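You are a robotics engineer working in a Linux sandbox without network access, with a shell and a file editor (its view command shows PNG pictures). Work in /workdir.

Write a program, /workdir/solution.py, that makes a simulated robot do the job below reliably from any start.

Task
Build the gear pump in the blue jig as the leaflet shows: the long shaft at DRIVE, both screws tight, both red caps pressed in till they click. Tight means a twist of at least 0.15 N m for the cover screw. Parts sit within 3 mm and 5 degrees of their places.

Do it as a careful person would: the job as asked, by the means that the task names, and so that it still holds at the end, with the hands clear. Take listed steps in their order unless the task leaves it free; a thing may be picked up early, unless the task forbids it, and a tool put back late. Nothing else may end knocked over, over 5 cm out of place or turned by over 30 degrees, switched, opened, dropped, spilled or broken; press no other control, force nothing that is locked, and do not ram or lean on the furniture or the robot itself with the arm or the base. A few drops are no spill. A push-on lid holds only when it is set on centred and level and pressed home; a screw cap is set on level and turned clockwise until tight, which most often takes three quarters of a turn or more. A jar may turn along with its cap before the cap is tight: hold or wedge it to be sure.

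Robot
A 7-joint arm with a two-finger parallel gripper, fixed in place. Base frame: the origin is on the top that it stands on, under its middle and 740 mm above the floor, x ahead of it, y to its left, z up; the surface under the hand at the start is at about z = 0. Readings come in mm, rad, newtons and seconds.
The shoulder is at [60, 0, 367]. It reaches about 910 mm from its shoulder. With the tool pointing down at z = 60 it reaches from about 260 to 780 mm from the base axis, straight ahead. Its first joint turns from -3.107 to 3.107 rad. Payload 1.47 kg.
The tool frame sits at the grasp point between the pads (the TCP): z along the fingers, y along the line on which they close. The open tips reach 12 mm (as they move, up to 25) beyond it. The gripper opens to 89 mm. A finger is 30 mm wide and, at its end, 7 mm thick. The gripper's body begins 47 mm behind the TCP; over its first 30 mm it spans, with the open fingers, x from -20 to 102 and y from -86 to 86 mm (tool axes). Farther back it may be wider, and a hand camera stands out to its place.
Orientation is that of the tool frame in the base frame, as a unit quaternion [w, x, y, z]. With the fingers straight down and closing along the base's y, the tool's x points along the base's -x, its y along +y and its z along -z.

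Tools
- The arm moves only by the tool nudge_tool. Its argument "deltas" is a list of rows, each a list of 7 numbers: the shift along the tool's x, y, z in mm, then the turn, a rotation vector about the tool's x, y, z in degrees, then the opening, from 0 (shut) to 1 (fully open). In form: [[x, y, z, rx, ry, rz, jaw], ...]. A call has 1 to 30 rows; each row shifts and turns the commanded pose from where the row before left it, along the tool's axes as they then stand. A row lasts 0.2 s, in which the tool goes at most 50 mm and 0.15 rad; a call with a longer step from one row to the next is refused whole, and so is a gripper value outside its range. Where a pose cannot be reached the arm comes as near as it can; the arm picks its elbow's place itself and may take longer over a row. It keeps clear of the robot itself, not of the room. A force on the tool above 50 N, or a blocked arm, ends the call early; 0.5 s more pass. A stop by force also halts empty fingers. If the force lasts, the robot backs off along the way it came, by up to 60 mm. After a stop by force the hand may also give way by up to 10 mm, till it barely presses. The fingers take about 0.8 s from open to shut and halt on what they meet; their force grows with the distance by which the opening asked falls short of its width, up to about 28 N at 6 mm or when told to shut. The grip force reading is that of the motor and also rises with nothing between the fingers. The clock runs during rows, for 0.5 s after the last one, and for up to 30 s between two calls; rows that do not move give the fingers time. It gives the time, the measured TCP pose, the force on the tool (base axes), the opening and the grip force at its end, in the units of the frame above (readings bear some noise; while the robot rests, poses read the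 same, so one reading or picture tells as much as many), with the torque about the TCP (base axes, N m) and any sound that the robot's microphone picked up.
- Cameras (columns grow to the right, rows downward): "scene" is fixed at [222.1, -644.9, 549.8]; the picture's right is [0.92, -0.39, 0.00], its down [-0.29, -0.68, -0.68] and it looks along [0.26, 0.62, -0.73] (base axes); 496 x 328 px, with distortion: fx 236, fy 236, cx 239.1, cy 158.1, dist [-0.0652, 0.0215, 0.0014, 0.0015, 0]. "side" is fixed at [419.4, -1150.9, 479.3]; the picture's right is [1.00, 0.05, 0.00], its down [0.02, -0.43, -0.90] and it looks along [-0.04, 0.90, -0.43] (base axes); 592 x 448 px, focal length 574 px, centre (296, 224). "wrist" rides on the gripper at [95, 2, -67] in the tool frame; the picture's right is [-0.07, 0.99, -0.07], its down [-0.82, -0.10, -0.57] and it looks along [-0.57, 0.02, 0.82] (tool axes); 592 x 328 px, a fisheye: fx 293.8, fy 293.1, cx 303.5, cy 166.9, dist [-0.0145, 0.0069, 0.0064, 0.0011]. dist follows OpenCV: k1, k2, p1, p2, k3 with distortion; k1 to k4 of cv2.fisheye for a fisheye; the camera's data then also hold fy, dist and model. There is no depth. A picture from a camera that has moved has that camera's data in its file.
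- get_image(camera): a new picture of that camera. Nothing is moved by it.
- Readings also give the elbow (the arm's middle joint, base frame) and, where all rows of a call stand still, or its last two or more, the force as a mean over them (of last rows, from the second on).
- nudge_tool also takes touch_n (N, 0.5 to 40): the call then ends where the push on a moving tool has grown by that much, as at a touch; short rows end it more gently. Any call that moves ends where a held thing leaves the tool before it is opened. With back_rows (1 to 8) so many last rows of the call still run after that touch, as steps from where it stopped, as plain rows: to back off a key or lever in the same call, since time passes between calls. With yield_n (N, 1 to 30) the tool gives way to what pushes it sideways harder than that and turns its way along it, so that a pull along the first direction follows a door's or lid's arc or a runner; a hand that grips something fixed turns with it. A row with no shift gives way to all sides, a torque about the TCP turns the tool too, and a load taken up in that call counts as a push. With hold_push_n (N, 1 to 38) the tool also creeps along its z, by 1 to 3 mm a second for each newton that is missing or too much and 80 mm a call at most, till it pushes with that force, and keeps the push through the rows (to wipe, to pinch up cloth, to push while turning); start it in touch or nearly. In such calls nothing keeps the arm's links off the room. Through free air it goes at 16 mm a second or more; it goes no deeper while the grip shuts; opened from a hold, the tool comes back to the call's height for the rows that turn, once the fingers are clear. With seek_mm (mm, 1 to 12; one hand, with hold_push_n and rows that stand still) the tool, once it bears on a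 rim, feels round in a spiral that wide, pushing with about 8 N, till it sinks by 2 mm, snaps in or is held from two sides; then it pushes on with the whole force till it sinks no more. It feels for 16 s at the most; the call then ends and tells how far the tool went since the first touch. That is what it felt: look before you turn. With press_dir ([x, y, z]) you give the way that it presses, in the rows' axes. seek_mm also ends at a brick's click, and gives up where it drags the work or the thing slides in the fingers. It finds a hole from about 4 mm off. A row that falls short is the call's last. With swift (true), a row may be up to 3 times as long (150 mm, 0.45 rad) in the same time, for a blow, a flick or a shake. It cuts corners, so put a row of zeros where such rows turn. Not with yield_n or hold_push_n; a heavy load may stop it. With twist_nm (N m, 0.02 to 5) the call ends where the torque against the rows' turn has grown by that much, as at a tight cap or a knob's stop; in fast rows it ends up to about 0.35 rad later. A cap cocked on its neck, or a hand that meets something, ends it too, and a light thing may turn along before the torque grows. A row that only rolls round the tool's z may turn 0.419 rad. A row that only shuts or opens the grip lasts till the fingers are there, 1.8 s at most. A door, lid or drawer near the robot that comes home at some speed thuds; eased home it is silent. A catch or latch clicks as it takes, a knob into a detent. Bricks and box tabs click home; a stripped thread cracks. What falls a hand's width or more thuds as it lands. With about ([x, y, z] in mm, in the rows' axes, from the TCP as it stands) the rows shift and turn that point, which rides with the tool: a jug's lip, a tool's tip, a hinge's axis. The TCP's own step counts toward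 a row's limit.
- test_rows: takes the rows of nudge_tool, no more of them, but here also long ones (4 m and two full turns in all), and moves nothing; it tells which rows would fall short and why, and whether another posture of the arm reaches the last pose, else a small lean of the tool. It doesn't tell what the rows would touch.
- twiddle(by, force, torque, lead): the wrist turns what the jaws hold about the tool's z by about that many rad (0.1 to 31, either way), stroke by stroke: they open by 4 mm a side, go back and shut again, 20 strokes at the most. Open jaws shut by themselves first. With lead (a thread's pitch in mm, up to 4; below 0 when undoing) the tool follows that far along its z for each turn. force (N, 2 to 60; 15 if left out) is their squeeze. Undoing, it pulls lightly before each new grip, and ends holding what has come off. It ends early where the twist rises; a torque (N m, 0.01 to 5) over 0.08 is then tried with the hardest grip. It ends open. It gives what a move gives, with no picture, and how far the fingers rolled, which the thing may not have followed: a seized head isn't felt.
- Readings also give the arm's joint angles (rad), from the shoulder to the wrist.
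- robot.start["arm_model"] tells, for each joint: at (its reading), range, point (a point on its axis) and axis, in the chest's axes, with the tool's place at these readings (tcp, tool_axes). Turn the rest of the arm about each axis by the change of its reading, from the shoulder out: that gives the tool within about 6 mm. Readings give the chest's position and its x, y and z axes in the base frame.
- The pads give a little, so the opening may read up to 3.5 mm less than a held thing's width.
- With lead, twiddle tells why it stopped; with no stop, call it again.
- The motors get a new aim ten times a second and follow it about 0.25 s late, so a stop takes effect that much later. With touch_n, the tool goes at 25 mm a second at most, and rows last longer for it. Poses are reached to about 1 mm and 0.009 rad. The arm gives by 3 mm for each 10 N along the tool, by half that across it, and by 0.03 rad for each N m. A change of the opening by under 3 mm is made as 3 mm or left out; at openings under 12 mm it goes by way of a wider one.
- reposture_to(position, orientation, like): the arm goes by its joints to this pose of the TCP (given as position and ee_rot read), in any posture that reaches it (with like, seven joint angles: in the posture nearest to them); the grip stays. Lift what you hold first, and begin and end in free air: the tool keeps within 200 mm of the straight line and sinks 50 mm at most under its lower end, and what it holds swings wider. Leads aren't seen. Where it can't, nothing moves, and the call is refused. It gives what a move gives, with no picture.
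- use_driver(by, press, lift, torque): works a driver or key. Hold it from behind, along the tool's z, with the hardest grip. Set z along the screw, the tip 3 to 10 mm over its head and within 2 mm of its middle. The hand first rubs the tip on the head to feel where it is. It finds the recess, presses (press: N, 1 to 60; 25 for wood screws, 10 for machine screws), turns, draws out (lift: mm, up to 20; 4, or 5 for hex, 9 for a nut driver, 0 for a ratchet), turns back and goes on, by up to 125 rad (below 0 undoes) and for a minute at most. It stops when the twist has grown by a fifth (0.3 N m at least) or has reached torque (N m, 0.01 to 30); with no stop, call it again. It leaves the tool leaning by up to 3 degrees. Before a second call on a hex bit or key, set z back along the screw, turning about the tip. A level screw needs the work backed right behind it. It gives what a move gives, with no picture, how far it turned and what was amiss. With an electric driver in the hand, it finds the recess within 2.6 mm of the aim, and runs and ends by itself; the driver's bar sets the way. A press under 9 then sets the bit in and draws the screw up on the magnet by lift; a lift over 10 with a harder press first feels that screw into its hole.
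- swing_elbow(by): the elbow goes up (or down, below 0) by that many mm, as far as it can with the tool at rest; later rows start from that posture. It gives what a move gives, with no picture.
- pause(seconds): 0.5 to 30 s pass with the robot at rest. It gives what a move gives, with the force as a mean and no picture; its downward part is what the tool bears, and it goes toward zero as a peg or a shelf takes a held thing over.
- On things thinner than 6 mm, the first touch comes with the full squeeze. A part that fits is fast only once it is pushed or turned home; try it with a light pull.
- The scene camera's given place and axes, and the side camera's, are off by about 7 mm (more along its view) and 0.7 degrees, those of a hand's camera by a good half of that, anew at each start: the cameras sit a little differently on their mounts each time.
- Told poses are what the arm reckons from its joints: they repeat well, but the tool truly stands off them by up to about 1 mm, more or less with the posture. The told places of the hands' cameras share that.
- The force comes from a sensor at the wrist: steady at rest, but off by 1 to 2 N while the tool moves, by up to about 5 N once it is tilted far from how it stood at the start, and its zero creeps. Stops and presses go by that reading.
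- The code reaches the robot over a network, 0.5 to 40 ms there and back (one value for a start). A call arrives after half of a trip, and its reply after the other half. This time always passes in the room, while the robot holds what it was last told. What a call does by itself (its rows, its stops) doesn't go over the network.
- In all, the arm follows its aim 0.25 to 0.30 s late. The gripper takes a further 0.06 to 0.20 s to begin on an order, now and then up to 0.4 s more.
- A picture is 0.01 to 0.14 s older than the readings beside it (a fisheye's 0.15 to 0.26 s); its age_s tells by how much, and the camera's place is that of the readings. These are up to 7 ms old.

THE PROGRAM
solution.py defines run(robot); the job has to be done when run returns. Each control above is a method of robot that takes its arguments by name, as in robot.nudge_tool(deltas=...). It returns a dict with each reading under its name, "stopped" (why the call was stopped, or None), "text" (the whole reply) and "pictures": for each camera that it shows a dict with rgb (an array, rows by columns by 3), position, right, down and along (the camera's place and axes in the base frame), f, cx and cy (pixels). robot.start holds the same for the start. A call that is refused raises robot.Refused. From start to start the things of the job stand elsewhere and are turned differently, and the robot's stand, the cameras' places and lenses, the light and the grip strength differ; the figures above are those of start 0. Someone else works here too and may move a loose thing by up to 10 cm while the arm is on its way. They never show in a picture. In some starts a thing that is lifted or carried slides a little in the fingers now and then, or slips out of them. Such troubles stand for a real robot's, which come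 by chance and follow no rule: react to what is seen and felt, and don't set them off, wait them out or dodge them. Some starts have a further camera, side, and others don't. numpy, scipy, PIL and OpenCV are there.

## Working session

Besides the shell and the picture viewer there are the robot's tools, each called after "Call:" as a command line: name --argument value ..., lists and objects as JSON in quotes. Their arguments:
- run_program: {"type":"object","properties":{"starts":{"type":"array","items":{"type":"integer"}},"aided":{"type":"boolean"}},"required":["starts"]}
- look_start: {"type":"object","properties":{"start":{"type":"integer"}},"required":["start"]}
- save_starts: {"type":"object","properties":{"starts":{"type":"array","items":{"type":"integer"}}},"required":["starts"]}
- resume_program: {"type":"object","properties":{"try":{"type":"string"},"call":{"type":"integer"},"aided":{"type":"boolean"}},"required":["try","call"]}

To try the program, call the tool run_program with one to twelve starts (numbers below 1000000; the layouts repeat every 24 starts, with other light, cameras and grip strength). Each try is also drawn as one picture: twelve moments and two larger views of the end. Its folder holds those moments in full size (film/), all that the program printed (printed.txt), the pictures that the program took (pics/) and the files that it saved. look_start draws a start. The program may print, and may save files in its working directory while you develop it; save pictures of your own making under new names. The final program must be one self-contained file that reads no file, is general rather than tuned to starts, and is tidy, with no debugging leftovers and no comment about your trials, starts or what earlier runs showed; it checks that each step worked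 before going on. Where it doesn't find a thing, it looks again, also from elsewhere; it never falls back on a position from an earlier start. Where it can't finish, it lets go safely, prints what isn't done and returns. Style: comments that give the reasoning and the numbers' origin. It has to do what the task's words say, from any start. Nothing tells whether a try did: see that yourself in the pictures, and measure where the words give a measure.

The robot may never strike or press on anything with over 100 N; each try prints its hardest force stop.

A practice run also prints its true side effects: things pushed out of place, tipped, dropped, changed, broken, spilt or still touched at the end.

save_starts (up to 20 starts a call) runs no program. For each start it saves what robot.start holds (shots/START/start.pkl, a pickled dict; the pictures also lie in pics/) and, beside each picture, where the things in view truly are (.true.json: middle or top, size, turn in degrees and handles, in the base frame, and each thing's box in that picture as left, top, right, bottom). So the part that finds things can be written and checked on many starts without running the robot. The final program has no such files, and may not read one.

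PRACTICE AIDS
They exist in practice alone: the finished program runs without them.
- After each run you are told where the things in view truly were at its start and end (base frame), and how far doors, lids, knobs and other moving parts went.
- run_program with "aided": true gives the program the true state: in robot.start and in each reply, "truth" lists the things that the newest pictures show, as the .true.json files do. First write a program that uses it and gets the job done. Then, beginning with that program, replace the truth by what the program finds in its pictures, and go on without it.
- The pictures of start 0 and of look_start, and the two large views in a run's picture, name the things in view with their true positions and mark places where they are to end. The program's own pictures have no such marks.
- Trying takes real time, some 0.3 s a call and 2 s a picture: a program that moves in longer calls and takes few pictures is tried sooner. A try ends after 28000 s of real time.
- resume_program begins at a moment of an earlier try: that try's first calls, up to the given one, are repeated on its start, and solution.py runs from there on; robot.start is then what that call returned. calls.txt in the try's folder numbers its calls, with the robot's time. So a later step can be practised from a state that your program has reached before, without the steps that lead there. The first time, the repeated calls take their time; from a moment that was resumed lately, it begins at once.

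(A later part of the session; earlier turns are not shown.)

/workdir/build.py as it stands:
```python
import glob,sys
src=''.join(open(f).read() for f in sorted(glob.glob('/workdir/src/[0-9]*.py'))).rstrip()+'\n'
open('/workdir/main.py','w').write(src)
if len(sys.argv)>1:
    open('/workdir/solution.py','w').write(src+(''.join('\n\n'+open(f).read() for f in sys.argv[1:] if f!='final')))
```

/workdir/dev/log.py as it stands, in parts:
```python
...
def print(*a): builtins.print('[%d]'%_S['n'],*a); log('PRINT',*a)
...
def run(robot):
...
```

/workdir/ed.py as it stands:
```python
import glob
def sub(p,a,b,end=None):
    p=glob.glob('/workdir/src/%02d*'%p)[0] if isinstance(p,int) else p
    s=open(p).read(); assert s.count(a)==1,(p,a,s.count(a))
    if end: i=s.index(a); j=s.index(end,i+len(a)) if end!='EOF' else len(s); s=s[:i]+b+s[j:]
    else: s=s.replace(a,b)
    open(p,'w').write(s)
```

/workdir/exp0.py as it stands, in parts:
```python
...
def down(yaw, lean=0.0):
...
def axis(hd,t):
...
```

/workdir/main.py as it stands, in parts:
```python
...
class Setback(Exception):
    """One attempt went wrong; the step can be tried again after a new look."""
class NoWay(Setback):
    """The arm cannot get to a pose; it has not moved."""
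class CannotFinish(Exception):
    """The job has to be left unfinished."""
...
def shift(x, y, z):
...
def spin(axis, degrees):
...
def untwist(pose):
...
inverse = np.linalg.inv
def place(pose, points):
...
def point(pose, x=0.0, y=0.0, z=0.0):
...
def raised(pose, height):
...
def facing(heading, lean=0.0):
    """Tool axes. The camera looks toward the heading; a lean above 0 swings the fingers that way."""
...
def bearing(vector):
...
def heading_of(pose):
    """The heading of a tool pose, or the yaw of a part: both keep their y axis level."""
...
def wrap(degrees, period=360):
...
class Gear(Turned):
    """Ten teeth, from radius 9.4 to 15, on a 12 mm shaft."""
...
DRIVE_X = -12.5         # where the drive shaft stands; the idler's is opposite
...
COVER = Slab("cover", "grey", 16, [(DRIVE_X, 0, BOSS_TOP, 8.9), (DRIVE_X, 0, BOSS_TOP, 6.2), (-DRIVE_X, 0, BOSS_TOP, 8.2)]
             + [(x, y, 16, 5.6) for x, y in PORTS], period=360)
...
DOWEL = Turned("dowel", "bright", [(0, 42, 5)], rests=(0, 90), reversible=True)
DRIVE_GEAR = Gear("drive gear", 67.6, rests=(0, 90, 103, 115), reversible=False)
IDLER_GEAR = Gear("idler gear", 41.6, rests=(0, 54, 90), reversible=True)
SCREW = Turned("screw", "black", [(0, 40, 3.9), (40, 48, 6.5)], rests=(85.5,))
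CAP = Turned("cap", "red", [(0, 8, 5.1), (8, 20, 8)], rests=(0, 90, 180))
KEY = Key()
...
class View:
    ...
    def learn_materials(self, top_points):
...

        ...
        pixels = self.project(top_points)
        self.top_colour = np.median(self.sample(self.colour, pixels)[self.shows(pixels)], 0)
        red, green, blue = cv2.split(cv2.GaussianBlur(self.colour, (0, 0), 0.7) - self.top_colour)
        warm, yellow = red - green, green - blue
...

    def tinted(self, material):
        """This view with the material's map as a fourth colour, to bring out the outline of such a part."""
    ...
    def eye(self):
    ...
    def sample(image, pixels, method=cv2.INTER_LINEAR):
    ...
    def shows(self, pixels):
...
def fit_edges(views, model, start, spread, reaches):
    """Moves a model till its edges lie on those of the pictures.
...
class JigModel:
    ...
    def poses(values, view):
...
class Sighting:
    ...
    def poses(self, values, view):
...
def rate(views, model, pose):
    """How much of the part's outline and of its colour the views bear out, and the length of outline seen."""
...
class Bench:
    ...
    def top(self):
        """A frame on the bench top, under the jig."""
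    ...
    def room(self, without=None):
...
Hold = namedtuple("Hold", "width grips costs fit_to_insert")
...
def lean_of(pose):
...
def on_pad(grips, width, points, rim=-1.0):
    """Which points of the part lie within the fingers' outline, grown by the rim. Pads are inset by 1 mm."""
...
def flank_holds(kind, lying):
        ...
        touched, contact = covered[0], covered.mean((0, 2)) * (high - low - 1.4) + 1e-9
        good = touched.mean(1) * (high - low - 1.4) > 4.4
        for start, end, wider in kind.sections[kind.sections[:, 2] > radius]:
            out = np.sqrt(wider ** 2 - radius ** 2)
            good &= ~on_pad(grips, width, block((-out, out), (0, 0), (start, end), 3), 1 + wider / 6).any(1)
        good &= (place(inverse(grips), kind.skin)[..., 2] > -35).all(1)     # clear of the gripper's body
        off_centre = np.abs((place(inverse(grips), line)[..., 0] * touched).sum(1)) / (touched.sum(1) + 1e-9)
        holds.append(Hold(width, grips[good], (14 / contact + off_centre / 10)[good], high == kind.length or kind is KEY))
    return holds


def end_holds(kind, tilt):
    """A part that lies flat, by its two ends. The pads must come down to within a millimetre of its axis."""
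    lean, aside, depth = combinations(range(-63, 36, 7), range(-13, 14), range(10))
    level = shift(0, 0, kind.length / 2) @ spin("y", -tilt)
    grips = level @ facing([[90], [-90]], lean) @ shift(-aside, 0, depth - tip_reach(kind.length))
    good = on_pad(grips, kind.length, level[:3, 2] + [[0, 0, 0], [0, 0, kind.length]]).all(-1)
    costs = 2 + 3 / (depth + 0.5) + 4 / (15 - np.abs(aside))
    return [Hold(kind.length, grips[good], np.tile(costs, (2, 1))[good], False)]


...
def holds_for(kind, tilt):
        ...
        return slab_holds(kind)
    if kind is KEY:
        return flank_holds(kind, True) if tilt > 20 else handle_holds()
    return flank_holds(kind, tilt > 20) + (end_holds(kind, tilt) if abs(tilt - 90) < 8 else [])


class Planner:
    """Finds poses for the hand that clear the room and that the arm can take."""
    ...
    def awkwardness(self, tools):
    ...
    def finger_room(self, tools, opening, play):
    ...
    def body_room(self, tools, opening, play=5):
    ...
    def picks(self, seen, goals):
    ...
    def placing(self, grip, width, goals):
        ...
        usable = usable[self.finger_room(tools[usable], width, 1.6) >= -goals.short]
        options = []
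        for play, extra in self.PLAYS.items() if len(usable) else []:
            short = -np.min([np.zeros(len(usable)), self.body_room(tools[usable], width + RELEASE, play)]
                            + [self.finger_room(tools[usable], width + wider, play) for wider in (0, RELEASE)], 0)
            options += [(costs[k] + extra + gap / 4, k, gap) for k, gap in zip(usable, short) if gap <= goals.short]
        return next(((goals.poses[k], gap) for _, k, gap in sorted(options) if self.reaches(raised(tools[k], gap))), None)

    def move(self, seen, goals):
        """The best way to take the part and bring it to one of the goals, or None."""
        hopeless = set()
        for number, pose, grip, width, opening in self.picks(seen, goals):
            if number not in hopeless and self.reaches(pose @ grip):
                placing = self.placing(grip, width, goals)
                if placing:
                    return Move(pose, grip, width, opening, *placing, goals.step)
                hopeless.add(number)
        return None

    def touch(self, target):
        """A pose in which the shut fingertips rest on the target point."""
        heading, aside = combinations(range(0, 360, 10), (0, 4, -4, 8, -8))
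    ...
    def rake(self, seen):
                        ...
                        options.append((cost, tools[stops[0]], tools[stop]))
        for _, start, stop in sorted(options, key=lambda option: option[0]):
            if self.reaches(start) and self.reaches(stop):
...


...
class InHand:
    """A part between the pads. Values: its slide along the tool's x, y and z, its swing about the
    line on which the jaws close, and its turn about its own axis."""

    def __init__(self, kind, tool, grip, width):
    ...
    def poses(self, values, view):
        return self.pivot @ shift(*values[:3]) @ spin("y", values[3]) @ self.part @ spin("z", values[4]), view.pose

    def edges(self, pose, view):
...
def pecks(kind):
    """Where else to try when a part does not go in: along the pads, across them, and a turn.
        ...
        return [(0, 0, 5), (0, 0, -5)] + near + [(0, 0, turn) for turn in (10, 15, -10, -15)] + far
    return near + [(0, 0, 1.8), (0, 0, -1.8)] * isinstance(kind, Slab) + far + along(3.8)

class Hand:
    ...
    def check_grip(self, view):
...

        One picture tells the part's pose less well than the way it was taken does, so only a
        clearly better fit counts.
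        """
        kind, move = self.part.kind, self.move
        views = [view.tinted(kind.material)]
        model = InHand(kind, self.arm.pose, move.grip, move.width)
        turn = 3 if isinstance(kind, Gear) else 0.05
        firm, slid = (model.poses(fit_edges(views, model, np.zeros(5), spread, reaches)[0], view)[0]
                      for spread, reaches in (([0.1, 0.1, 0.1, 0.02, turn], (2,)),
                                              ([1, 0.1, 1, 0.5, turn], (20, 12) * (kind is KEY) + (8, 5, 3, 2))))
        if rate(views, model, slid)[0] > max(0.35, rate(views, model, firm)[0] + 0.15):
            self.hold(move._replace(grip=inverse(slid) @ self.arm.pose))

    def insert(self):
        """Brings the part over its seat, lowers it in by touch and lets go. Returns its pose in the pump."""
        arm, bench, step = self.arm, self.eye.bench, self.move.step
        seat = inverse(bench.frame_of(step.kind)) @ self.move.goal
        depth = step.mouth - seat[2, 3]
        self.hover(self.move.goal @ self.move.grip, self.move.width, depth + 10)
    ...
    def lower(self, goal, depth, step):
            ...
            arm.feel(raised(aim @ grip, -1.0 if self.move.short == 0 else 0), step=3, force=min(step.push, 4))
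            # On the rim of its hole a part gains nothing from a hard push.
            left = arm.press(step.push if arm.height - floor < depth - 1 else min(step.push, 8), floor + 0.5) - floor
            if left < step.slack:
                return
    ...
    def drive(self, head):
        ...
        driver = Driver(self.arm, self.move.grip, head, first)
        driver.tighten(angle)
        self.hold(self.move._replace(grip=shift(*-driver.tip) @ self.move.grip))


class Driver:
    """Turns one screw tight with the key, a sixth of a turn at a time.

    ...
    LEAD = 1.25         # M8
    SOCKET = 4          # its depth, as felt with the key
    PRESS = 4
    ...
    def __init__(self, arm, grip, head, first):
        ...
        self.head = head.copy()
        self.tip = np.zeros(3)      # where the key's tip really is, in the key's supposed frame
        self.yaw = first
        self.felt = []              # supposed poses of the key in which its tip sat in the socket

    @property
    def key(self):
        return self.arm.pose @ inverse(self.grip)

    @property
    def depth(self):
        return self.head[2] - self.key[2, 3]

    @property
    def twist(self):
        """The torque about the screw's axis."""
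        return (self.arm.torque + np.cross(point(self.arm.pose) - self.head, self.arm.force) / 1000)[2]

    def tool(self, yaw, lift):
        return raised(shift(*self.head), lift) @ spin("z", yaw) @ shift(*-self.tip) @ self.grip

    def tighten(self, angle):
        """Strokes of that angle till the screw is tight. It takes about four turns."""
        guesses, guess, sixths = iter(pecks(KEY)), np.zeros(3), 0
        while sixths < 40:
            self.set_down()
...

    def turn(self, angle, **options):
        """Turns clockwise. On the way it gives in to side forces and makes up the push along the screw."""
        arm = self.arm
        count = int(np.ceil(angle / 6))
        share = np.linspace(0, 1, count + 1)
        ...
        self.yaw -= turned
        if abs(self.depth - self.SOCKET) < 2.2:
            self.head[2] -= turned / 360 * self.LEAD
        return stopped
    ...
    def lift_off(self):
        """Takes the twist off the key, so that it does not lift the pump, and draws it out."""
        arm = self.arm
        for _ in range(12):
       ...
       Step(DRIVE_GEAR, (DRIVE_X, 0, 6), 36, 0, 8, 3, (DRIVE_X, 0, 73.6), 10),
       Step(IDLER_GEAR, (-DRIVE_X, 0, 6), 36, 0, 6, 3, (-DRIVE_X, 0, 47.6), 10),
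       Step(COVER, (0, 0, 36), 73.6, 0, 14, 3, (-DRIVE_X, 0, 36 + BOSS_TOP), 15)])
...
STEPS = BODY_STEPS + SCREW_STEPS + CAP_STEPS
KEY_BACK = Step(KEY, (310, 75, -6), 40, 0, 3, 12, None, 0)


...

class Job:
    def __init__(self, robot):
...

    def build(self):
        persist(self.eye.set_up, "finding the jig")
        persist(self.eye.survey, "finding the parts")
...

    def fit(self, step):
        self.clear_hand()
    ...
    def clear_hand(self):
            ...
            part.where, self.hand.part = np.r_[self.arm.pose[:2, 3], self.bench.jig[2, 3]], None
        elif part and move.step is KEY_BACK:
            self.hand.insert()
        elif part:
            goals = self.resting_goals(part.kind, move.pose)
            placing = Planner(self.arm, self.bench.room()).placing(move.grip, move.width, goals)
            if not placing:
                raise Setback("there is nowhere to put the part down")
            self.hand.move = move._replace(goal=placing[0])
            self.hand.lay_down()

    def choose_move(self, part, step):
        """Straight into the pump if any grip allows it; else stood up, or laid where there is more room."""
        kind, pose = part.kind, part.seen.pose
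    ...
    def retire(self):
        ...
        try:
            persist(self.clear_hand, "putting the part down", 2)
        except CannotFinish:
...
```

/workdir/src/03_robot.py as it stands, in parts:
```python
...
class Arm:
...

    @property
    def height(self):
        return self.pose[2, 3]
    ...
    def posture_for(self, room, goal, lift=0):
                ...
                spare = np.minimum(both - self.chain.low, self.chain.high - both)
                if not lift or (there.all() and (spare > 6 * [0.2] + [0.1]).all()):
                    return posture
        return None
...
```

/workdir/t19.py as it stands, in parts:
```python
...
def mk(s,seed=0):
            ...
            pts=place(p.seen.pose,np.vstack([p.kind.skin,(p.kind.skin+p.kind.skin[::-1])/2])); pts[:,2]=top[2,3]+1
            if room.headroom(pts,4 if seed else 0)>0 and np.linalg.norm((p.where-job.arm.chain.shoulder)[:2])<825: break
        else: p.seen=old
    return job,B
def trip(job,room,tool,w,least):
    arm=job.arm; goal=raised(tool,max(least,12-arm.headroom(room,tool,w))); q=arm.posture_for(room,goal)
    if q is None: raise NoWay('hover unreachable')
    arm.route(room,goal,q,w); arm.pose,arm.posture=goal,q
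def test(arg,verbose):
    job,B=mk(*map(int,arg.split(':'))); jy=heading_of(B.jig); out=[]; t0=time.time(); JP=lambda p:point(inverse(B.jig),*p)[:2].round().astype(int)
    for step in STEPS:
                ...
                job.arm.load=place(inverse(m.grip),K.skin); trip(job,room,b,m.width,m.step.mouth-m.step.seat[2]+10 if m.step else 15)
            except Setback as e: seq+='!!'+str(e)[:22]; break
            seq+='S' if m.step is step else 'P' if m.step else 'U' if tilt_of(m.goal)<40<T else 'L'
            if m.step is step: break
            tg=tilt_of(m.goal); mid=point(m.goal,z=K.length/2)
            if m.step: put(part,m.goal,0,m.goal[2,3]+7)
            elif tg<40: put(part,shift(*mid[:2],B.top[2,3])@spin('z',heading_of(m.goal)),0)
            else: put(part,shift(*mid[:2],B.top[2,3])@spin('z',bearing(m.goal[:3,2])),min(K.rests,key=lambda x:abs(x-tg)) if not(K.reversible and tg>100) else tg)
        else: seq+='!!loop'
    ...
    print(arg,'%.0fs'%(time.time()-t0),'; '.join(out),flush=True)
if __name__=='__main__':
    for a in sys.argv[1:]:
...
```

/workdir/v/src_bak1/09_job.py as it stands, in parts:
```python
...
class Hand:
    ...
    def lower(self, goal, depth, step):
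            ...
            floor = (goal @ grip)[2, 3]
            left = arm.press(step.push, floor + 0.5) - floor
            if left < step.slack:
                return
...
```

```bash
cd /workdir && python3 - <<'EOF'
from ed import sub
# --- camera guard
sub(4,'''        self.top_colour = np.median(self.sample(self.colour, pixels)[self.shows(pixels)], 0)
''','''        samples = self.sample(self.colour, pixels)[self.shows(pixels)]
        self.top_colour = np.median(samples if len(samples) > 5 else self.colour[self.clear > 0], 0)
''')
# --- in hand
sub(9,'''    """A part between the pads. Values: its slide along the tool's x, y and z, its swing about the
    line on which the jaws close, and its turn about its own axis."""
''','''    """A part between the pads. Values: its slide along the tool's x, y and z, its swing about the
    line on which the jaws close, and how far it has sunk under its weight."""
''')
sub(9,'''        return self.pivot @ shift(*values[:3]) @ spin("y", values[3]) @ self.part @ spin("z", values[4]), view.pose
''','''        return raised(self.pivot, -values[4]) @ shift(*values[:3]) @ spin("y", values[3]) @ self.part, view.pose
''')
sub(9,'''    if kind is KEY:
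        return along(2, 4)''','''    if kind is KEY:
        return [(1.7 * x, 1.7 * y, 0) for x, y, _ in near] + along(4) + [(1.5 * x, 1.5 * y, 0) for x, y, _ in far[2:]] + along(6, 8)
    if kind is IDLER_GEAR:
        return [(0, 0, Gear.period / 2)] + near + [(0, 0, Gear.period / 4), (0, 0, -Gear.period / 4)] + along(2.4)
''',end='    return near + [(0, 0, 1.8)')
sub(9,'''        One picture tells the part's pose less well''','''        One picture tells the part's pose less well than the way it was taken does, so only a
        clearly better fit counts, and a swing only beyond the 2 degrees by which it is misjudged.
        """
        kind, move = self.part.kind, self.move
        views = [view.tinted(kind.material)]
        model = InHand(kind, self.arm.pose, move.grip, move.width)
        wide = (20, 12) * (kind is KEY) + (8, 5, 3, 2)
        firm, sunk, swung = (model.poses(fit_edges(views, model, np.zeros(5), spread, reaches)[0], view)[0]
                             for spread, reaches in (([0.1, 0.1, 0.1, 0.02, 0.02], (2,)),
                                                     ([0.1, 0.1, 0.1, 0.02, 2], wide), ([1, 0.1, 1, 0.5, 1], wide)))
        best = max(0.2, rate(views, model, firm)[0])
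        aside = np.linalg.norm((point(swung) - point(firm))[:2]) > 1 + kind.length / 25
        for pose in [sunk] + [swung] * bool(aside):
            if rate(views, model, pose)[0] > best + 0.15:
                best = rate(views, model, pose)[0]
                self.hold(move._replace(grip=inverse(pose) @ self.arm.pose))

''',end='    def insert(self):')
sub(9,'''            # On the rim of its hole a part gains nothing from a hard push.
            left = arm.press(step.push if arm.height - floor < depth - 1 else min(step.push, 8), floor + 0.5) - floor
''','''            left = arm.press(step.push, floor + 0.5) - floor
''')
sub(9,'''        driver.tighten(angle)
        self.hold(self.move._replace(grip=shift(*-driver.tip) @ self.move.grip))
''','''        try:
            driver.tighten(angle)
        finally:
            if len(self.arm.load):
                self.hold(self.move._replace(grip=shift(*driver.guess - driver.tip) @ self.move.grip))
''')
sub(9,'''    SOCKET = 4          # its depth, as felt with the key''','''    SOCKET = 4.7        # its depth, as felt with the key''')
sub(9,'''        self.tip = np.zeros(3)      # where''','''        self.tip = np.zeros(3)      # where the key's tip really is, in the key's supposed frame
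        self.guess = np.zeros(3)    # the share of that which is only being tried
        self.misses = 0
        self.yaw = first
        self.felt = []              # supposed poses of the key in which its tip sat in the socket
        self.idle = arm.force[2]

    @property
    def key(self):
        return self.arm.pose @ inverse(self.grip)

    @property
    def depth(self):
        return self.head[2] - point(self.key, *self.tip)[2]

    @property
    def engaged(self):
        return abs(self.depth - self.SOCKET) < 2.5

''',end='''    @property
    def twist(self):''')
sub(9,'''        guesses, guess, sixths = iter(pecks(KEY)), np.zeros(3), 0
''','''        sixths = 0
        while sixths < 40:
            self.set_down()
            for _ in range(angle // 60):
                # Within a sixth of a turn the flats line up and the tip drops in, if it is over the socket.
                stopped = self.turn(60, twist_nm=self.TIGHT / 2)
                if not self.engaged:
                    break
                self.guess, self.misses, sixths = np.zeros(3), 0, sixths + 1
                self.learn()
                if stopped or self.twist > self.TIGHT / 2:
                    if self.pull_tight():
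                        return self.lift_off()
                    break
            depth, engaged = self.depth, self.engaged
            self.lift_off()
            if not engaged:
                self.guess_again(depth)
        raise Setback("the screw does not come tight")

    def guess_again(self, depth):
        """The tip got only to that depth. If that is above the head, the key has sunk in the fingers."""
        self.felt.clear()
        self.misses += 1
        if depth < -1.2:
            self.tip[2], self.misses = self.tip[2] + depth, 0
        if self.tip[2] < -14 or self.misses > len(pecks(KEY)):
            raise Setback("the key does not find the screw's socket")
        along, across, _ = ([(0, 0, 0)] + pecks(KEY))[self.misses]
        self.tip, self.guess = self.tip - self.guess + [across, along, 0], np.array([across, along, 0])

    def set_down(self):
        """Swings back to the stroke's start above the head, and lowers the tip till it bears."""
        arm = self.arm
        swing = self.tool(np.linspace(self.yaw, self.first, int(abs(self.first - self.yaw) / 8) + 2), max(9, -self.depth))
        if arm.run(arm.line(arm.pose, swing[0], 10) + arm.rows_through(swing) + [arm.row()]):
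            raise Setback(f"the hand was stopped above the screw ({arm.stopped})")
        self.yaw = self.first
        if self.depth > -11 or not arm.feel(self.tool(self.yaw, 9), step=5):
            arm.settle(self.tool(self.yaw, 9))
            self.idle = arm.force[2]
        arm.feel(self.tool(self.yaw, -2 * self.SOCKET), step=2.5)

''',end='    def turn(self, angle, **options):')
sub(9,"count = int(np.ceil(angle / 6))","count = int(np.ceil(abs(angle) / 6))")
sub(9,'''        if abs(self.depth - self.SOCKET) < 2.2:
''','''        if self.engaged:
''')
sub(9,'''        """Takes the twist off the key, so that it does not lift the pump, and draws it out."""
''','''        """Takes the twist off the key and draws it out.

        A key that still binds would lift the pump, so the first pull is no longer than the arm gives.
        """
        arm = self.arm
        for _ in range(20):
            if self.twist < self.TIGHT / 6:
                arm.move(raised(arm.pose, 7), step=4)
                if arm.force[2] > self.idle - 4:
                    break
            self.turn(-2)
        arm.move(raised(arm.pose, max(0, self.depth + 9)), step=6)


''',end='EOF')
# --- job
sub(10,"Step(IDLER_GEAR, (-DRIVE_X, 0, 6), 36, 0, 6, 3,","Step(IDLER_GEAR, (-DRIVE_X, 0, 6), 36, 0, 3.5, 3,")
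sub(10,"KEY_BACK = Step(KEY, (310, 75, -6), 40, 0, 3, 12, None, 0)\n","KEY_BACK = Step(KEY, (310, 75, -6), 40, 0, 6, 12, None, 0)\n\n\n",end="class Job:")
sub(10,'''    def build(self):
''','''    def persist(self, action, what, attempts=3):
        """Each new attempt comes at the work from another side."""
        for _, self.arm.favour in zip(range(attempts), itertools.cycle((0, 0, 50, -50, 100, -100))):
            try:
                return action()
            except Setback as trouble:
                print(f"{what}: {trouble}")
        raise CannotFinish(f"{what}: no success in {attempts} attempts")

    def build(self):
        self.persist(self.eye.set_up, "finding the jig")
        self.persist(self.eye.survey, "finding the parts")
        for step in STEPS:
            self.persist(lambda: self.fit(step), step.kind.name, 10)
            if step is SCREW_STEPS[-1]:
                self.persist(self.tighten_screws, "tightening the screws", 8)
                self.persist(self.put_key_back, KEY.name, 6)

''',end='    def fit(self, step):')
sub(10,'''        elif part and move.step is KEY_BACK:
''','''        elif part:
            planner = Planner(self.arm, self.bench.room(part))
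            for goals in [self.seat_goals(KEY_BACK)] * (move.step is KEY_BACK) + [self.resting_goals(part.kind, move.pose)]:
                placing = planner.placing(move.grip, move.width, goals)
                if placing:
                    self.hand.move = move._replace(goal=placing[0], short=placing[1], step=goals.step)
                    return self.hand.insert() if goals.step else self.hand.lay_down()
            raise Setback("there is nowhere to put the part down")

''',end='    def choose_move(self, part, step):')
sub(10,'''            persist(self.clear_hand,''','''            self.persist(self.clear_hand,''')
# --- slight holds
sub(8,'''        good = touched.mean(1) * (high - low - 1.4) > 4.4
        for start, end, wider''','''        good = (place(inverse(grips), kind.skin)[..., 2] > -35).all(1)      # clear of the gripper's body
        for start, end, wider''')
sub(8,'''        good &= (place(inverse(grips), kind.skin)[..., 2] > -35).all(1)     # clear of the gripper's body
''','''        off_centre = np.abs((place(inverse(grips), line)[..., 0] * touched).sum(1)) / (touched.sum(1) + 1e-9)
        firm = good & (touched.mean(1) * (high - low - 1.4) > 4.4)
        holds.append(Hold(width, grips[firm], (14 / contact + off_centre / 10)[firm], high == kind.length or kind is KEY))
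        # A pinch with the pads' corners is enough to bring a light part to where it lies better.
        pinched = on_pad(grips, width, line).mean(1) * (high - low - 1.4)
        slight = good & ~firm & (pinched > 2)
        if lying and kind in (DOWEL, SCREW, CAP):
            holds.append(Hold(width, grips[slight], 6 + 14 / pinched[slight], False))
    return holds


''',end='def end_holds(kind, tilt):')
EOF
python3 build.py dev/log.py && time ./par t19.py 7 12 14 17 2 27 6 18
```

```text
7 41s idler gear T0[ 311 -121] a-2 RRS
14 37s screw T86[394  11] a154 RLS
2 22s drive gear T115[ 211 -221] a-82 LLLLLLL!!loop
6 8s screw T86[ 321 -112] a-83 !!no clear way was found
12 16s screw T86[355  28] a9 !!the fingers can neithe
17 41s screw T86[228 -77] a165 !!the fingers can neithe
27 18s screw T86[301 131] a0 RLS; cap T90[262  30] a147 LUS
18 17s cover T0[ -21 -112] a48 !!hover unreachable
real	1m47.500s
user	3m14.499s
sys	0m3.610s
```

```bash
cd /workdir && (python3 t19.py 2 | grep -v -e bush -e dowel | head -12 > v/o1.txt & python3 t19.py 6 | grep -e screw > v/o2.txt; wait; cat v/o1.txt v/o2.txt; python3 t19.py 18 | grep -e cover); W=200 ./ev 030_start2 0 9999 | grep "MOVE drive"
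```

```text
   end plate T0 seat=(0, 0) pick h179 l0 r0.00 place h180 l0 w54 open64 short-0 
   housing T0 seat=(0, 0) pick h101 l0 r0.00 place h180 l0 w54 open64 short-0 
   drive gear T115 seat=None pick h98 l3 r0.00 place h158 l3 w30 open40 short-0 [ -28 -119]
   drive gear T115 seat=None pick h158 l3 r0.00 place h-172 l3 w30 open40 short-0 [-30 126]
   drive gear T115 seat=None pick h-172 l3 r0.00 place h158 l3 w30 open40 short-0 [ -28 -119]
   drive gear T115 seat=None pick h158 l3 r0.00 place h-172 l3 w30 open40 short-0 [-30 126]
   drive gear T115 seat=None pick h-172 l3 r0.00 place h158 l3 w30 open40 short-0 [ -28 -119]
   drive gear T115 seat=None pick h158 l3 r0.00 place h-172 l3 w30 open40 short-0 [-30 126]
   drive gear T115 seat=None pick h-172 l3 r0.00 place h158 l3 w30 open40 short-0 [ -28 -119]
   idler gear T0 seat=(12.5, 0) pick h163 l0 r0.00 place h-169 l0 w12 open22 short1 
   cover T0 seat=(0, 0) pick h-87 l-7 r0.00 place h180 l-7 w54 open64 short-0 
   screw T0 seat=(33, -16) pick h171 l0 r0.00 place h171 l0 w13 open23 short2 
   screw T0 seat=(33, -16) pick h-180 l0 r0.00 place h-180 l0 w13 open23 short0 
   screw T86 seat=(-33, 16) pick h98 l-6 r-0.19 place h151 l-91 w13 open18 short-0 
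6 9s screw T86[ 321 -112] a-83 !!no clear way was found
   cover T0 seat=(0, 0) pick h180 l7 r0.00 place h0 l7 w54 open64 short-0 
18 17s cover T0[ -21 -112] a48 !!hover unreachable
 390 518.6 MOVE drive gear 2s seat=None pick h-118 l-3 place h-13 l-3 w30.0 open40.0 short-0.0 [-43.4 -0. 31.3] [-29.9 -123. 23.4]
 415 557.3 MOVE drive gear 0s seat=(-12.5, 0, 6) pick h167 l11 place h152 l-91 w12.0 open22.0 short-0.0 [9. 0. 21.] [-13.2 -1.3 6.]
```

```bash
cd /workdir && cat > t22.py <<'EOF'
from t19 import *
from collections import Counter
def why(job,part,goals,most=400):
    B=job.bench; jy=heading_of(B.jig); P=Planner(job.arm,B.room(part)); C=Counter(); seen=set()
    for number,pose,grip,w,o in P.picks(part.seen,goals):
        if number in seen: continue
        seen.add(number); a=pose@grip; key='w%.0f pick l%.0f place l%.0f'%(w,lean_of(a),lean_of(goals.poses[0]@grip))
        if not P.reaches(a): C[key+' pick unreachable']+=1; continue
        tools=goals.poses@grip; ok=np.isfinite(P.awkwardness(tools)); f=ok&(P.finger_room(tools,w+7,1.6)>=-goals.short); b=f&(P.body_room(tools,w+7,1.6)>=-goals.short)
        C[key+(' awk' if not ok.any() else ' finger' if not f.any() else ' body' if not b.any() else ' OK' if any(P.reaches(t) for t in tools[b]) else ' unreachable')]+=1
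        if len(seen)>most: break
    for k in sorted(C): print('   ',k,C[k])
if __name__=='__main__':
    job,B=mk(2); jy=heading_of(B.jig)
    for step in STEPS[:6]:
        p=next(p for p in B.parts if p.kind is step.kind and p.seat is None); p.seen=None; p.seat=shift(*step.seat)
    part=next(p for p in B.parts if p.kind is DRIVE_GEAR)
    put(part,B.top@shift(-28,-119,0)@spin('z',-22),115)
    print('seat'); why(job,part,job.seat_goals(STEPS[6]),4000)
    print('up'); why(job,part,job.resting_goals(DRIVE_GEAR,np.eye(4)),4000)
EOF
python3 t22.py
```

```text
seat
up
    w30 pick l24 place l-91 body 29
    w30 pick l24 place l-91 finger 24
    w30 pick l31 place l-84 body 21
    w30 pick l31 place l-84 finger 21
```

```bash
cd /workdir && python3 - <<'EOF'
from ed import sub
sub(3,'''                if not lift or (there.all() and (spare > 6 * [0.2] + [0.1]).all()):
''','''                if not lift or (there.all() and (spare > 6 * [0.2] + [0.1 if goal[2, 2] > -0.75 else 0.2]).all()):
''')
sub('t19.py',"min(K.rests,key=lambda x:abs(x-tg))","min(K.rests,key=lambda x:abs(x-tg)+99*(x==115))")
sub('t19.py',"    arm.route(room,goal,q,w); arm","    job.last=(room,goal,q,w); arm.route(room,goal,q,w); arm")
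sub('t19.py',"except Setback as e: seq+='!!'+str(e)[:22]; break","except Setback as e:\n                seq+='!!'+str(e)[:22]\n                if verbose==2: return job,part,step\n                break")
EOF
python3 build.py dev/log.py; cat > t21.py <<'EOF'
from t19 import *
job,part,step=test('6',2); room,goal,q,w=job.last; arm=job.arm; B=job.bench
print(arm.posture,q)
ends=np.stack([arm.pose,goal])
for level in range(100,480,40):
    tops=raised(ends,np.maximum(0,level-ends[:,2,3])); both,there=arm.chain.follow(tops,[arm.posture,q],12); ps=np.linspace(*both,41); path=arm.chain.forward(ps)[0]
    h=arm.headroom(room,path[1:-1],w); f=room.headroom(arm.chain.forearm_points(ps[1:]),0)
    print(level,there,h.min(),h.argmin(),f.min(),f.argmin())
EOF
python3 t21.py | tail -13
```

```text
   screw T0 seat=(33, -16) pick h-180 l0 r0.00 place h-180 l0 w13 open23 short0 
   screw T86 seat=(-33, 16) pick h98 l-6 r-0.19 place h151 l-91 w13 open18 short-0 
[-0.96  1.32 -0.01  0.81 -0.03  0.8   1.27] [ 0.    0.77 -0.01  2.66 -1.85  1.67 -2.87]
100 [ True  True] -75.6987313211071 16 72.27848503089831 30
140 [ True  True] -43.12520890116753 25 94.78952140368818 32
180 [ True False] 9.816903286864076 26 142.64935662957905 31
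220 [ True False] 68.35711752449004 31 202.97016381842786 33
260 [ True False] 124.96989606862942 12 83.63965383989444 39
300 [ True False] 191.3401513339212 32 36.37680536642404 39
340 [False False] 252.5672211196345 34 21.02162043596337 39
380 [False False] 296.82414845917583 38 22.543373455959397 39
420 [False False] 340.46947386957265 38 24.412158578705657 39
460 [False False] 380.4010849313371 38 -319.900956372501 39
```

```bash
cd /workdir && python3 - <<'EOF'
from ed import sub
sub(1,'''def place(pose, points):''','''def between(start, goal, count):
    """The poses that cut the straight way from one to the other into so many steps."""
    motion = untwist(inverse(start) @ goal)
    return start @ np.array([twist(motion * k / count) for k in range(count + 1)])


def place(pose, points):''')
sub(3,"return self.rows_through([twist(motion * k / count) for k in range(count + 1)])","return self.rows_through(between(start, goal, count))")
sub(3,'''        """The lowest way that clears the room: straight up, across by the joints, straight down."""
''','''        """The lowest way that clears the room: up, across by the joints, and down.

        Returns the poses of the way up, those of the way across, and the posture at its end.
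        """
        start = raised(self.pose, max(0, self.MARGIN - self.headroom(room, self.pose, opening)))
        ends = np.stack([start, goal])
        for level in np.arange(ends[:, 2, 3].min(), 560, 15):
            tops = raised(ends, np.maximum(0, level - ends[:, 2, 3]))
            both, there = self.chain.follow(tops, [self.posture, posture], 12)
            postures = np.linspace(*both, 41)
            across = self.chain.forward(postures)[0]
            # Where a joint runs out on the way up, the hand comes as near as it can.
            across[[0, -1]] = np.where(there[:, None, None], tops, across[[0, -1]])
            way = np.concatenate([between(start, across[0], 5), across, between(across[-1], goal, 5)])
            if (self.headroom(room, way, opening).min() > self.MARGIN - 2
                    and room.headroom(self.chain.forearm_points(postures[1:]), 0).min() > 3):
                return (start, across[0]), across, both[1]
        raise NoWay("no clear way was found for the arm")

    def travel(self, room, goal, opening=None):
        """Goes to a goal in free air; on the way the jaws take the opening, if one is given."""
        posture = self.posture_for(room, goal)
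        if posture is None:
            raise NoWay("the arm cannot reach the pose")
        up, across, last = self.route(room, goal, posture, max(self.width, opening or 0))
        if up[-1][2, 3] > self.height + 1:
            self.glide(*up)
        over = across[-1]
        if np.abs(last - self.posture).max() < 0.6:
            # Over so short a way the straight line is as good as the joints' own.
            self.opening = self.opening if opening is None else opening
            self.move(over, goal)
        else:
            x, y, z, w = Rotation.from_matrix(over[:3, :3]).as_quat().tolist()
            try:
                self.take(self.robot.reposture_to(position=point(over).tolist(),
                                                  orientation=[w, x, y, z], like=last.tolist()))
                self.check_load()
            except self.robot.Refused:
                self.glide(*across[4::4])
''',end='            if not self.stopped:\n')
sub(3,'''    def settle(self, goal):''','''    def glide(self, *goals):
        """Through the goals without a halt."""
        self.run([row for start, goal in zip((self.pose,) + goals, goals) for row in self.line(start, goal, 40)]
                 + [self.row()])

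    def settle(self, goal):''')
EOF
grep -n "travel(" src/*.py
```

```text
src/03_robot.py:331:    def travel(self, room, goal, opening=None):
src/07_looking.py:45:                    self.arm.travel(room, poses[k], 0)
src/09_hand.py:49:        arm.travel(room, above, 0 if self.part else opening)
```

```bash
cd /workdir && python3 - <<'EOF'
from ed import sub
sub(3,'''        start = raised(self.pose, max(0, self.MARGIN - self.headroom(room, self.pose, opening)))
        ends = np.stack([start, goal])
''','''        ends = np.stack([self.pose, goal])
        start, end = ends = raised(ends, np.maximum(0, self.MARGIN - self.headroom(room, ends, opening)))
''')
sub(3,"between(across[-1], goal, 5)","between(across[-1], end, 5)")
EOF
python3 build.py dev/log.py; ./par t19.py 6 18 2 0; cat > t21.py <<'EOF'
from t22 import *
s=sys.argv[1]
job,part,step=test(s,2); B=job.bench; jy=heading_of(B.jig)
pickle.dump((s,[(p.seen and (p.seen.spot,p.seen.tilt,p.seen.floor),p.seat) for p in B.parts],B.parts.index(part)),open('v/case%s.pkl'%s,'wb'))
print('shoulder',point(inverse(B.jig),*job.arm.chain.shoulder))
room=B.room(); xs,ys=np.arange(-100,480),np.arange(260,-240,-1); x,y=np.meshgrid(xs,ys)
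h=-room.above(place(B.top,np.stack([x,y,0*x],-1)),0)
cv2.imwrite('v/map%s.png'%s,cv2.applyColorMap((np.sqrt(h.clip(0,150)/150)*255).astype(np.uint8),cv2.COLORMAP_TURBO))
EOF
(python3 t21.py 12 | tail -2) & (python3 t21.py 17 | tail -2); wait; python3 -c "
import cv2,numpy as np
cv2.imwrite('v/a.png',np.hstack([cv2.imread('v/map%d.png'%s) for s in (12,17)]))"
```

```text
6 9s 
2 15s 
18 18s 
0 6s 
   screw T86 seat=(33, -16) pick h-29 l23 r0.00 place h-120 l-63 w13 open20 short15 
shoulder [-430.11  -28.02  366.8 ]
   cover T0 seat=(0, 0) pick h18 l28 r0.00 place h180 l28 w54 open64 short-0 
shoulder [-495.61  -31.4   364.  ]
```

View /workdir/v/a.png

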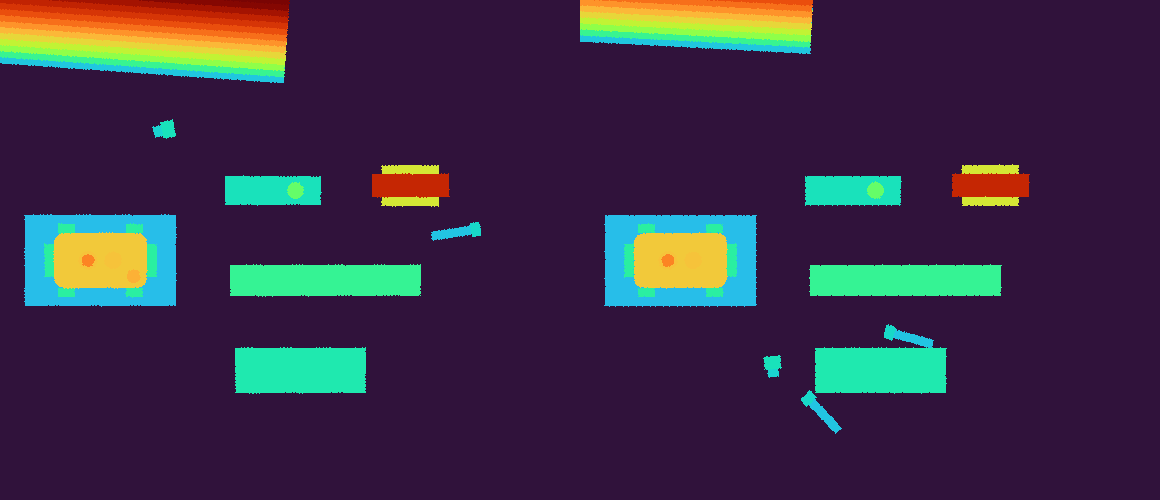

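```bash
cd /workdir && python3 - <<'EOF'
from ed import sub
sub(8,'''        options = []
        promising = np.argsort(''','''        options = []
        promising = np.argsort(-(gains * np.cumprod(unhindered | ~moved, 1)).max(1))[:90]
        # The fingers land as close before the part as they can.
        before = np.maximum(0, moved[promising].argmax(1)[:, None] - [2, 4, 7])
        for turn, lean, tip in itertools.product(range(-108, 109, 18), (-12, -25, -40, -55, 15, 30), (0, 17, -17, 32, -32)):
            hand = (spin("z", bearing(self.arm.chain.shoulder - rod[0]) + turn) @ spin("x", tip) @ facing(0, lean)
                    @ shift(-15 * np.sign(lean), 0, -tip_reach(0)))
            hand = raised(hand, -place(hand, finger_points(0))[:, 2].min())
            tools = shift(*np.moveaxis(paths[promising[:, None], before], -1, 0)) @ hand
            lands = self.arm.within_reach(tools)
            lands[lands] = crowded.finger_room(tools[lands], 0, 2.5) > 0
            lands[lands] = self.body_room(tools[lands], 0, 2.5) > 0
            for rank in np.flatnonzero(lands.any(1))[:12]:
                k, first = promising[rank], before[rank, lands[rank].argmax()]
                tools = shift(*paths[k, first:].T) @ hand
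                clear = (self.finger_room(tools, 0, 2.5) > 0) & (self.body_room(tools, 0, 2.5) > 0)
                won = gains[k, first:] * np.cumprod(clear & self.arm.within_reach(tools) & (unhindered | ~moved)[k, first:])
                if won.max() > 2:
                    options.append((3 * self.awkwardness(tools[0]) + abs(tip) / 3 - won.max(), tools[0], tools[won.argmax()]))
''',end='        for _, start, stop in sorted(options')
sub('t19.py','''def trip(job''','''def from_run(run):
    D=pics(run); d=next(d for d in D.values() if 'find/' in d['tag']); job=job_at(run,d); return job,job.bench
def trip(job''')
sub('t19.py',"job,B=mk(*map(int,arg.split(':')));","job,B=from_run(arg) if '_' in arg else mk(*map(int,arg.split(':')));")
EOF
python3 build.py dev/log.py; ./par t19.py 030_start12 030_start7 12 17 14 7
```

```text
030_start12 27s cover T0[-251  -74] a46 LLLLLLL!!loop; screw T86[353  31] a9 RLS
12 26s cover T0[-246  -77] a46 LLLLLLL!!loop; screw T86[355  28] a9 RLS
14 12s 
030_start7 10s idler gear T0[ 309 -125] a-166 RRS
17 12s 
7 9s idler gear T0[ 311 -121] a-2 RRS
```

```bash
cd /workdir && python3 - <<'EOF'
from ed import sub
sub(10,'''        # A lying part is handiest with its top pointing away from the shoulder.
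''','''        # A lying part is handiest with its top pointing away from the shoulder, the cover turned as in the pump.
''')
sub(10,'''        costs = np.repeat(np.arange(len(spots)), 24) / 2 + 2 * inward
''','''        askew = np.abs(wrap(heading_of(poses) - heading_of(self.bench.pump))) * (kind is COVER)
        costs = np.repeat(np.arange(len(spots)), 24) / 2 + 2 * inward + np.maximum(0, askew - 90) / 30
''')
EOF
python3 build.py dev/log.py; ./par t19.py 030_start12 12 030_start0 030_start13 030_start4 030_start5 030_start8 030_start10; cp main.py v/main_bg.py; grep -n "import" ds.py | head
```

```text
030_start12 11s screw T86[353  31] a9 RLS
030_start0 6s 
030_start4 20s 
030_start8 23s cap T90[192  45] a-16 LPS
12 11s screw T86[355  28] a9 RLS
030_start13 12s drive gear T107[110 -37] a91 LLS
030_start5 25s 
030_start10 10s cap T90[190 147] a-44 LPS
1:import pickle,glob,numpy as np,cv2
2:from main import *
```

```bash
cd /workdir && mkdir -p bg && cp main.py ds.py rl.py t19.py bg/ && cd bg && (OMP_NUM_THREADS=1 OPENBLAS_NUM_THREADS=1 nohup nice -n 19 python3 t19.py $(for k in 1 2 3; do for s in 0 1 2 27 4 5 6 7 8 9 10 11 12 13 14 15 16 17 18 19 20 22 23; do echo $s:$k; done; done) > out.txt 2>&1 &)
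```

```text
(no output)
```

Call:
run_program --starts '[24,25,28,29,30,31,32,33,34,35,36,61]' --aided true

```text
start 24: the simulator could not run this start; take another

start 25: the program did not end by itself; ended at 104 s after 87 calls; force stops 0; side effects: none; picture: runs/031_start25/film.png
truly, at the start (base frame, mm): pump end plate middle [433.0, -114.0, 1.0], turned 156.0 degrees; pump housing middle [525.0, 79.0, 1.0], turned -176.0 degrees; drive gear middle [541.0, -123.0, 26.0], turned -73.0 degrees; idler gear middle [756.0, -62.0, 7.0], turned -44.0 degrees; pump cover middle [367.0, 58.0, 1.0], turned 82.0 degrees; bearing bush middle [343.0, -97.0, -1.0], turned 104.0 degrees; pump dowel middle [628.0, -18.0, 17.0], turned 0.0 degrees; bearing bush middle [344.0, -51.0, -1.0], turned 93.0 degrees; pump dowel middle [672.0, -18.0, 17.0], turned 0.0 degrees; cover screw middle [721.0, 118.0, -3.0], turned -98.0 degrees; cover screw middle [827.0, -106.0, -3.0], turned 22.0 degrees; port cap middle [609.0, 31.0, 0.0], turned -22.0 degrees; port cap middle [650.0, 25.0, 0.0], turned -131.0 degrees; yellow hex key middle [779.0, 76.0, 54.0], turned 0.0 degrees; leaflet middle [583.0, 289.0, 125.0], turned 3.0 degrees
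truly, at the end (base frame, mm): pump end plate middle [433.0, -114.0, 1.0], turned 156.0 degrees; pump housing middle [525.0, 79.0, 1.0], turned -176.0 degrees; drive gear middle [541.0, -123.0, 26.0], turned -73.0 degrees; idler gear middle [756.0, -62.0, 7.0], turned -44.0 degrees; pump cover middle [367.0, 58.0, 1.0], turned 82.0 degrees; bearing bush middle [343.0, -97.0, -1.0], turned 104.0 degrees; pump dowel middle [628.0, -18.0, 17.0], turned 0.0 degrees; bearing bush middle [344.0, -51.0, -1.0], turned 93.0 degrees; pump dowel middle [672.0, -18.0, 17.0], turned 0.0 degrees; cover screw middle [721.0, 118.0, -3.0], turned -98.0 degrees; cover screw middle [827.0, -106.0, -3.0], turned 22.0 degrees; port cap middle [609.0, 31.0, 0.0], turned -22.0 degrees; port cap middle [650.0, 25.0, 0.0], turned -131.0 degrees; yellow hex key middle [779.0, 76.0, 54.0], turned 0.0 degrees
[87] finding the parts: the racks were not found beside the jig

start 28: the simulator could not run this start; take another

start 29: the simulator could not run this start; take another

start 30: the simulator could not run this start; take another

start 31: the simulator could not run this start; take another

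start 32: the simulator could not run this start; take another

start 33: the simulator could not run this start; take another

start 34: the simulator could not run this start; take another

start 35: the simulator could not run this start; take another

start 36: the simulator could not run this start; take another

start 61: the simulator could not run this start; take another
```

```bash
cd /workdir; free -m; df -h /workdir /tmp | cat; ps aux --sort=-rss | head -6 | cut -c1-160; cat bg/out.txt; ls runs | tail -5; ls -la runs/031_start25; cat runs/031_start25/printed.txt; ./ev 031_start25; tail -3 runs/031_start25/log.txt; cat /sys/fs/cgroup/memory.max /sys/fs/cgroup/memory.peak /sys/fs/cgroup/memory.events 2>/dev/null
```

```text
               total        used        free      shared  buff/cache   available
Mem:            3984         557        3378          13         272        3426
Swap:              0           0           0
Filesystem      Size  Used Avail Use% Mounted on
/dev/vda        252G  3.2G   78G   4% /
/dev/vda        252G  3.2G   78G   4% /
USER       PID %CPU %MEM    VSZ   RSS TTY      STAT START   TIME COMMAND
root         1  0.4  0.3  66124 14080 ?        S<Ll 07:05   1:51 /process_api --firecracker-init --addr 0.0.0.0:2024 --max-ws-buffer-size 32768 --block-local-co
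agent    16821  0.0  0.1   7112  4240 ?        R    14:47   0:00 ps aux --sort=-rss
agent      712  0.0  0.0   6312  3452 ?        Ss   07:05   0:00 bash /dev/fd/3
0:1 10s 
1:1 9s idler gear T90[292 -56] a-146 LUS
2:1 10s 
27:1 20s cap T90[180 195] a141 LUS
4:1 71s idler gear T54[210 -66] a-20 RRS; cap T180[ 24 197] a-145 LLPS
5:1 131s 
6:1 1898s 
7:1 51s idler gear T0[295 -87] a-2 RRS
8:1 11s cap T180[111  17] a-66 LPS
9:1 8s 
031_start33
031_start34
031_start35
031_start36
031_start61
total 8844
drwxr-xr-x  4 agent agent    4096 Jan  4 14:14 .
drwxr-xr-x 61 agent agent    4096 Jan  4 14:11 ..
-rw-r--r--  1 agent agent    1834 Jan  1  1970 calls.txt
drwxr-xr-x  2 agent agent    4096 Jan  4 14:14 film
-rw-r--r--  1 agent agent 1235704 Jan  1  1970 film.png
-rw-r--r--  1 agent agent    7498 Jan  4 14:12 log.txt
drwxr-xr-x  2 agent agent    4096 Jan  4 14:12 pics
-rw-r--r--  1 agent agent 5777429 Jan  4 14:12 pics.pkl
-rw-r--r--  1 agent agent      64 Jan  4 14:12 printed.txt
-rw-r--r--  1 agent agent  127556 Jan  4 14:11 solution.py
-rw-r--r--  1 agent agent 1871469 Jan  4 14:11 start.pkl
[87] finding the parts: the racks were not found beside the jig
 87 103.7 PRINT finding the parts: the racks were not found beside the jig
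  86  103.7    survey/sweep/visit/picture [375.2 -85.8 177.7] F [ 0.4 -0.2 -0.3] Tz -0.02 w 0.0 
  87  103.7    survey/sweep/visit/picture PIC
  87  103.7 PRINT finding the parts: the racks were not found beside the jig
```

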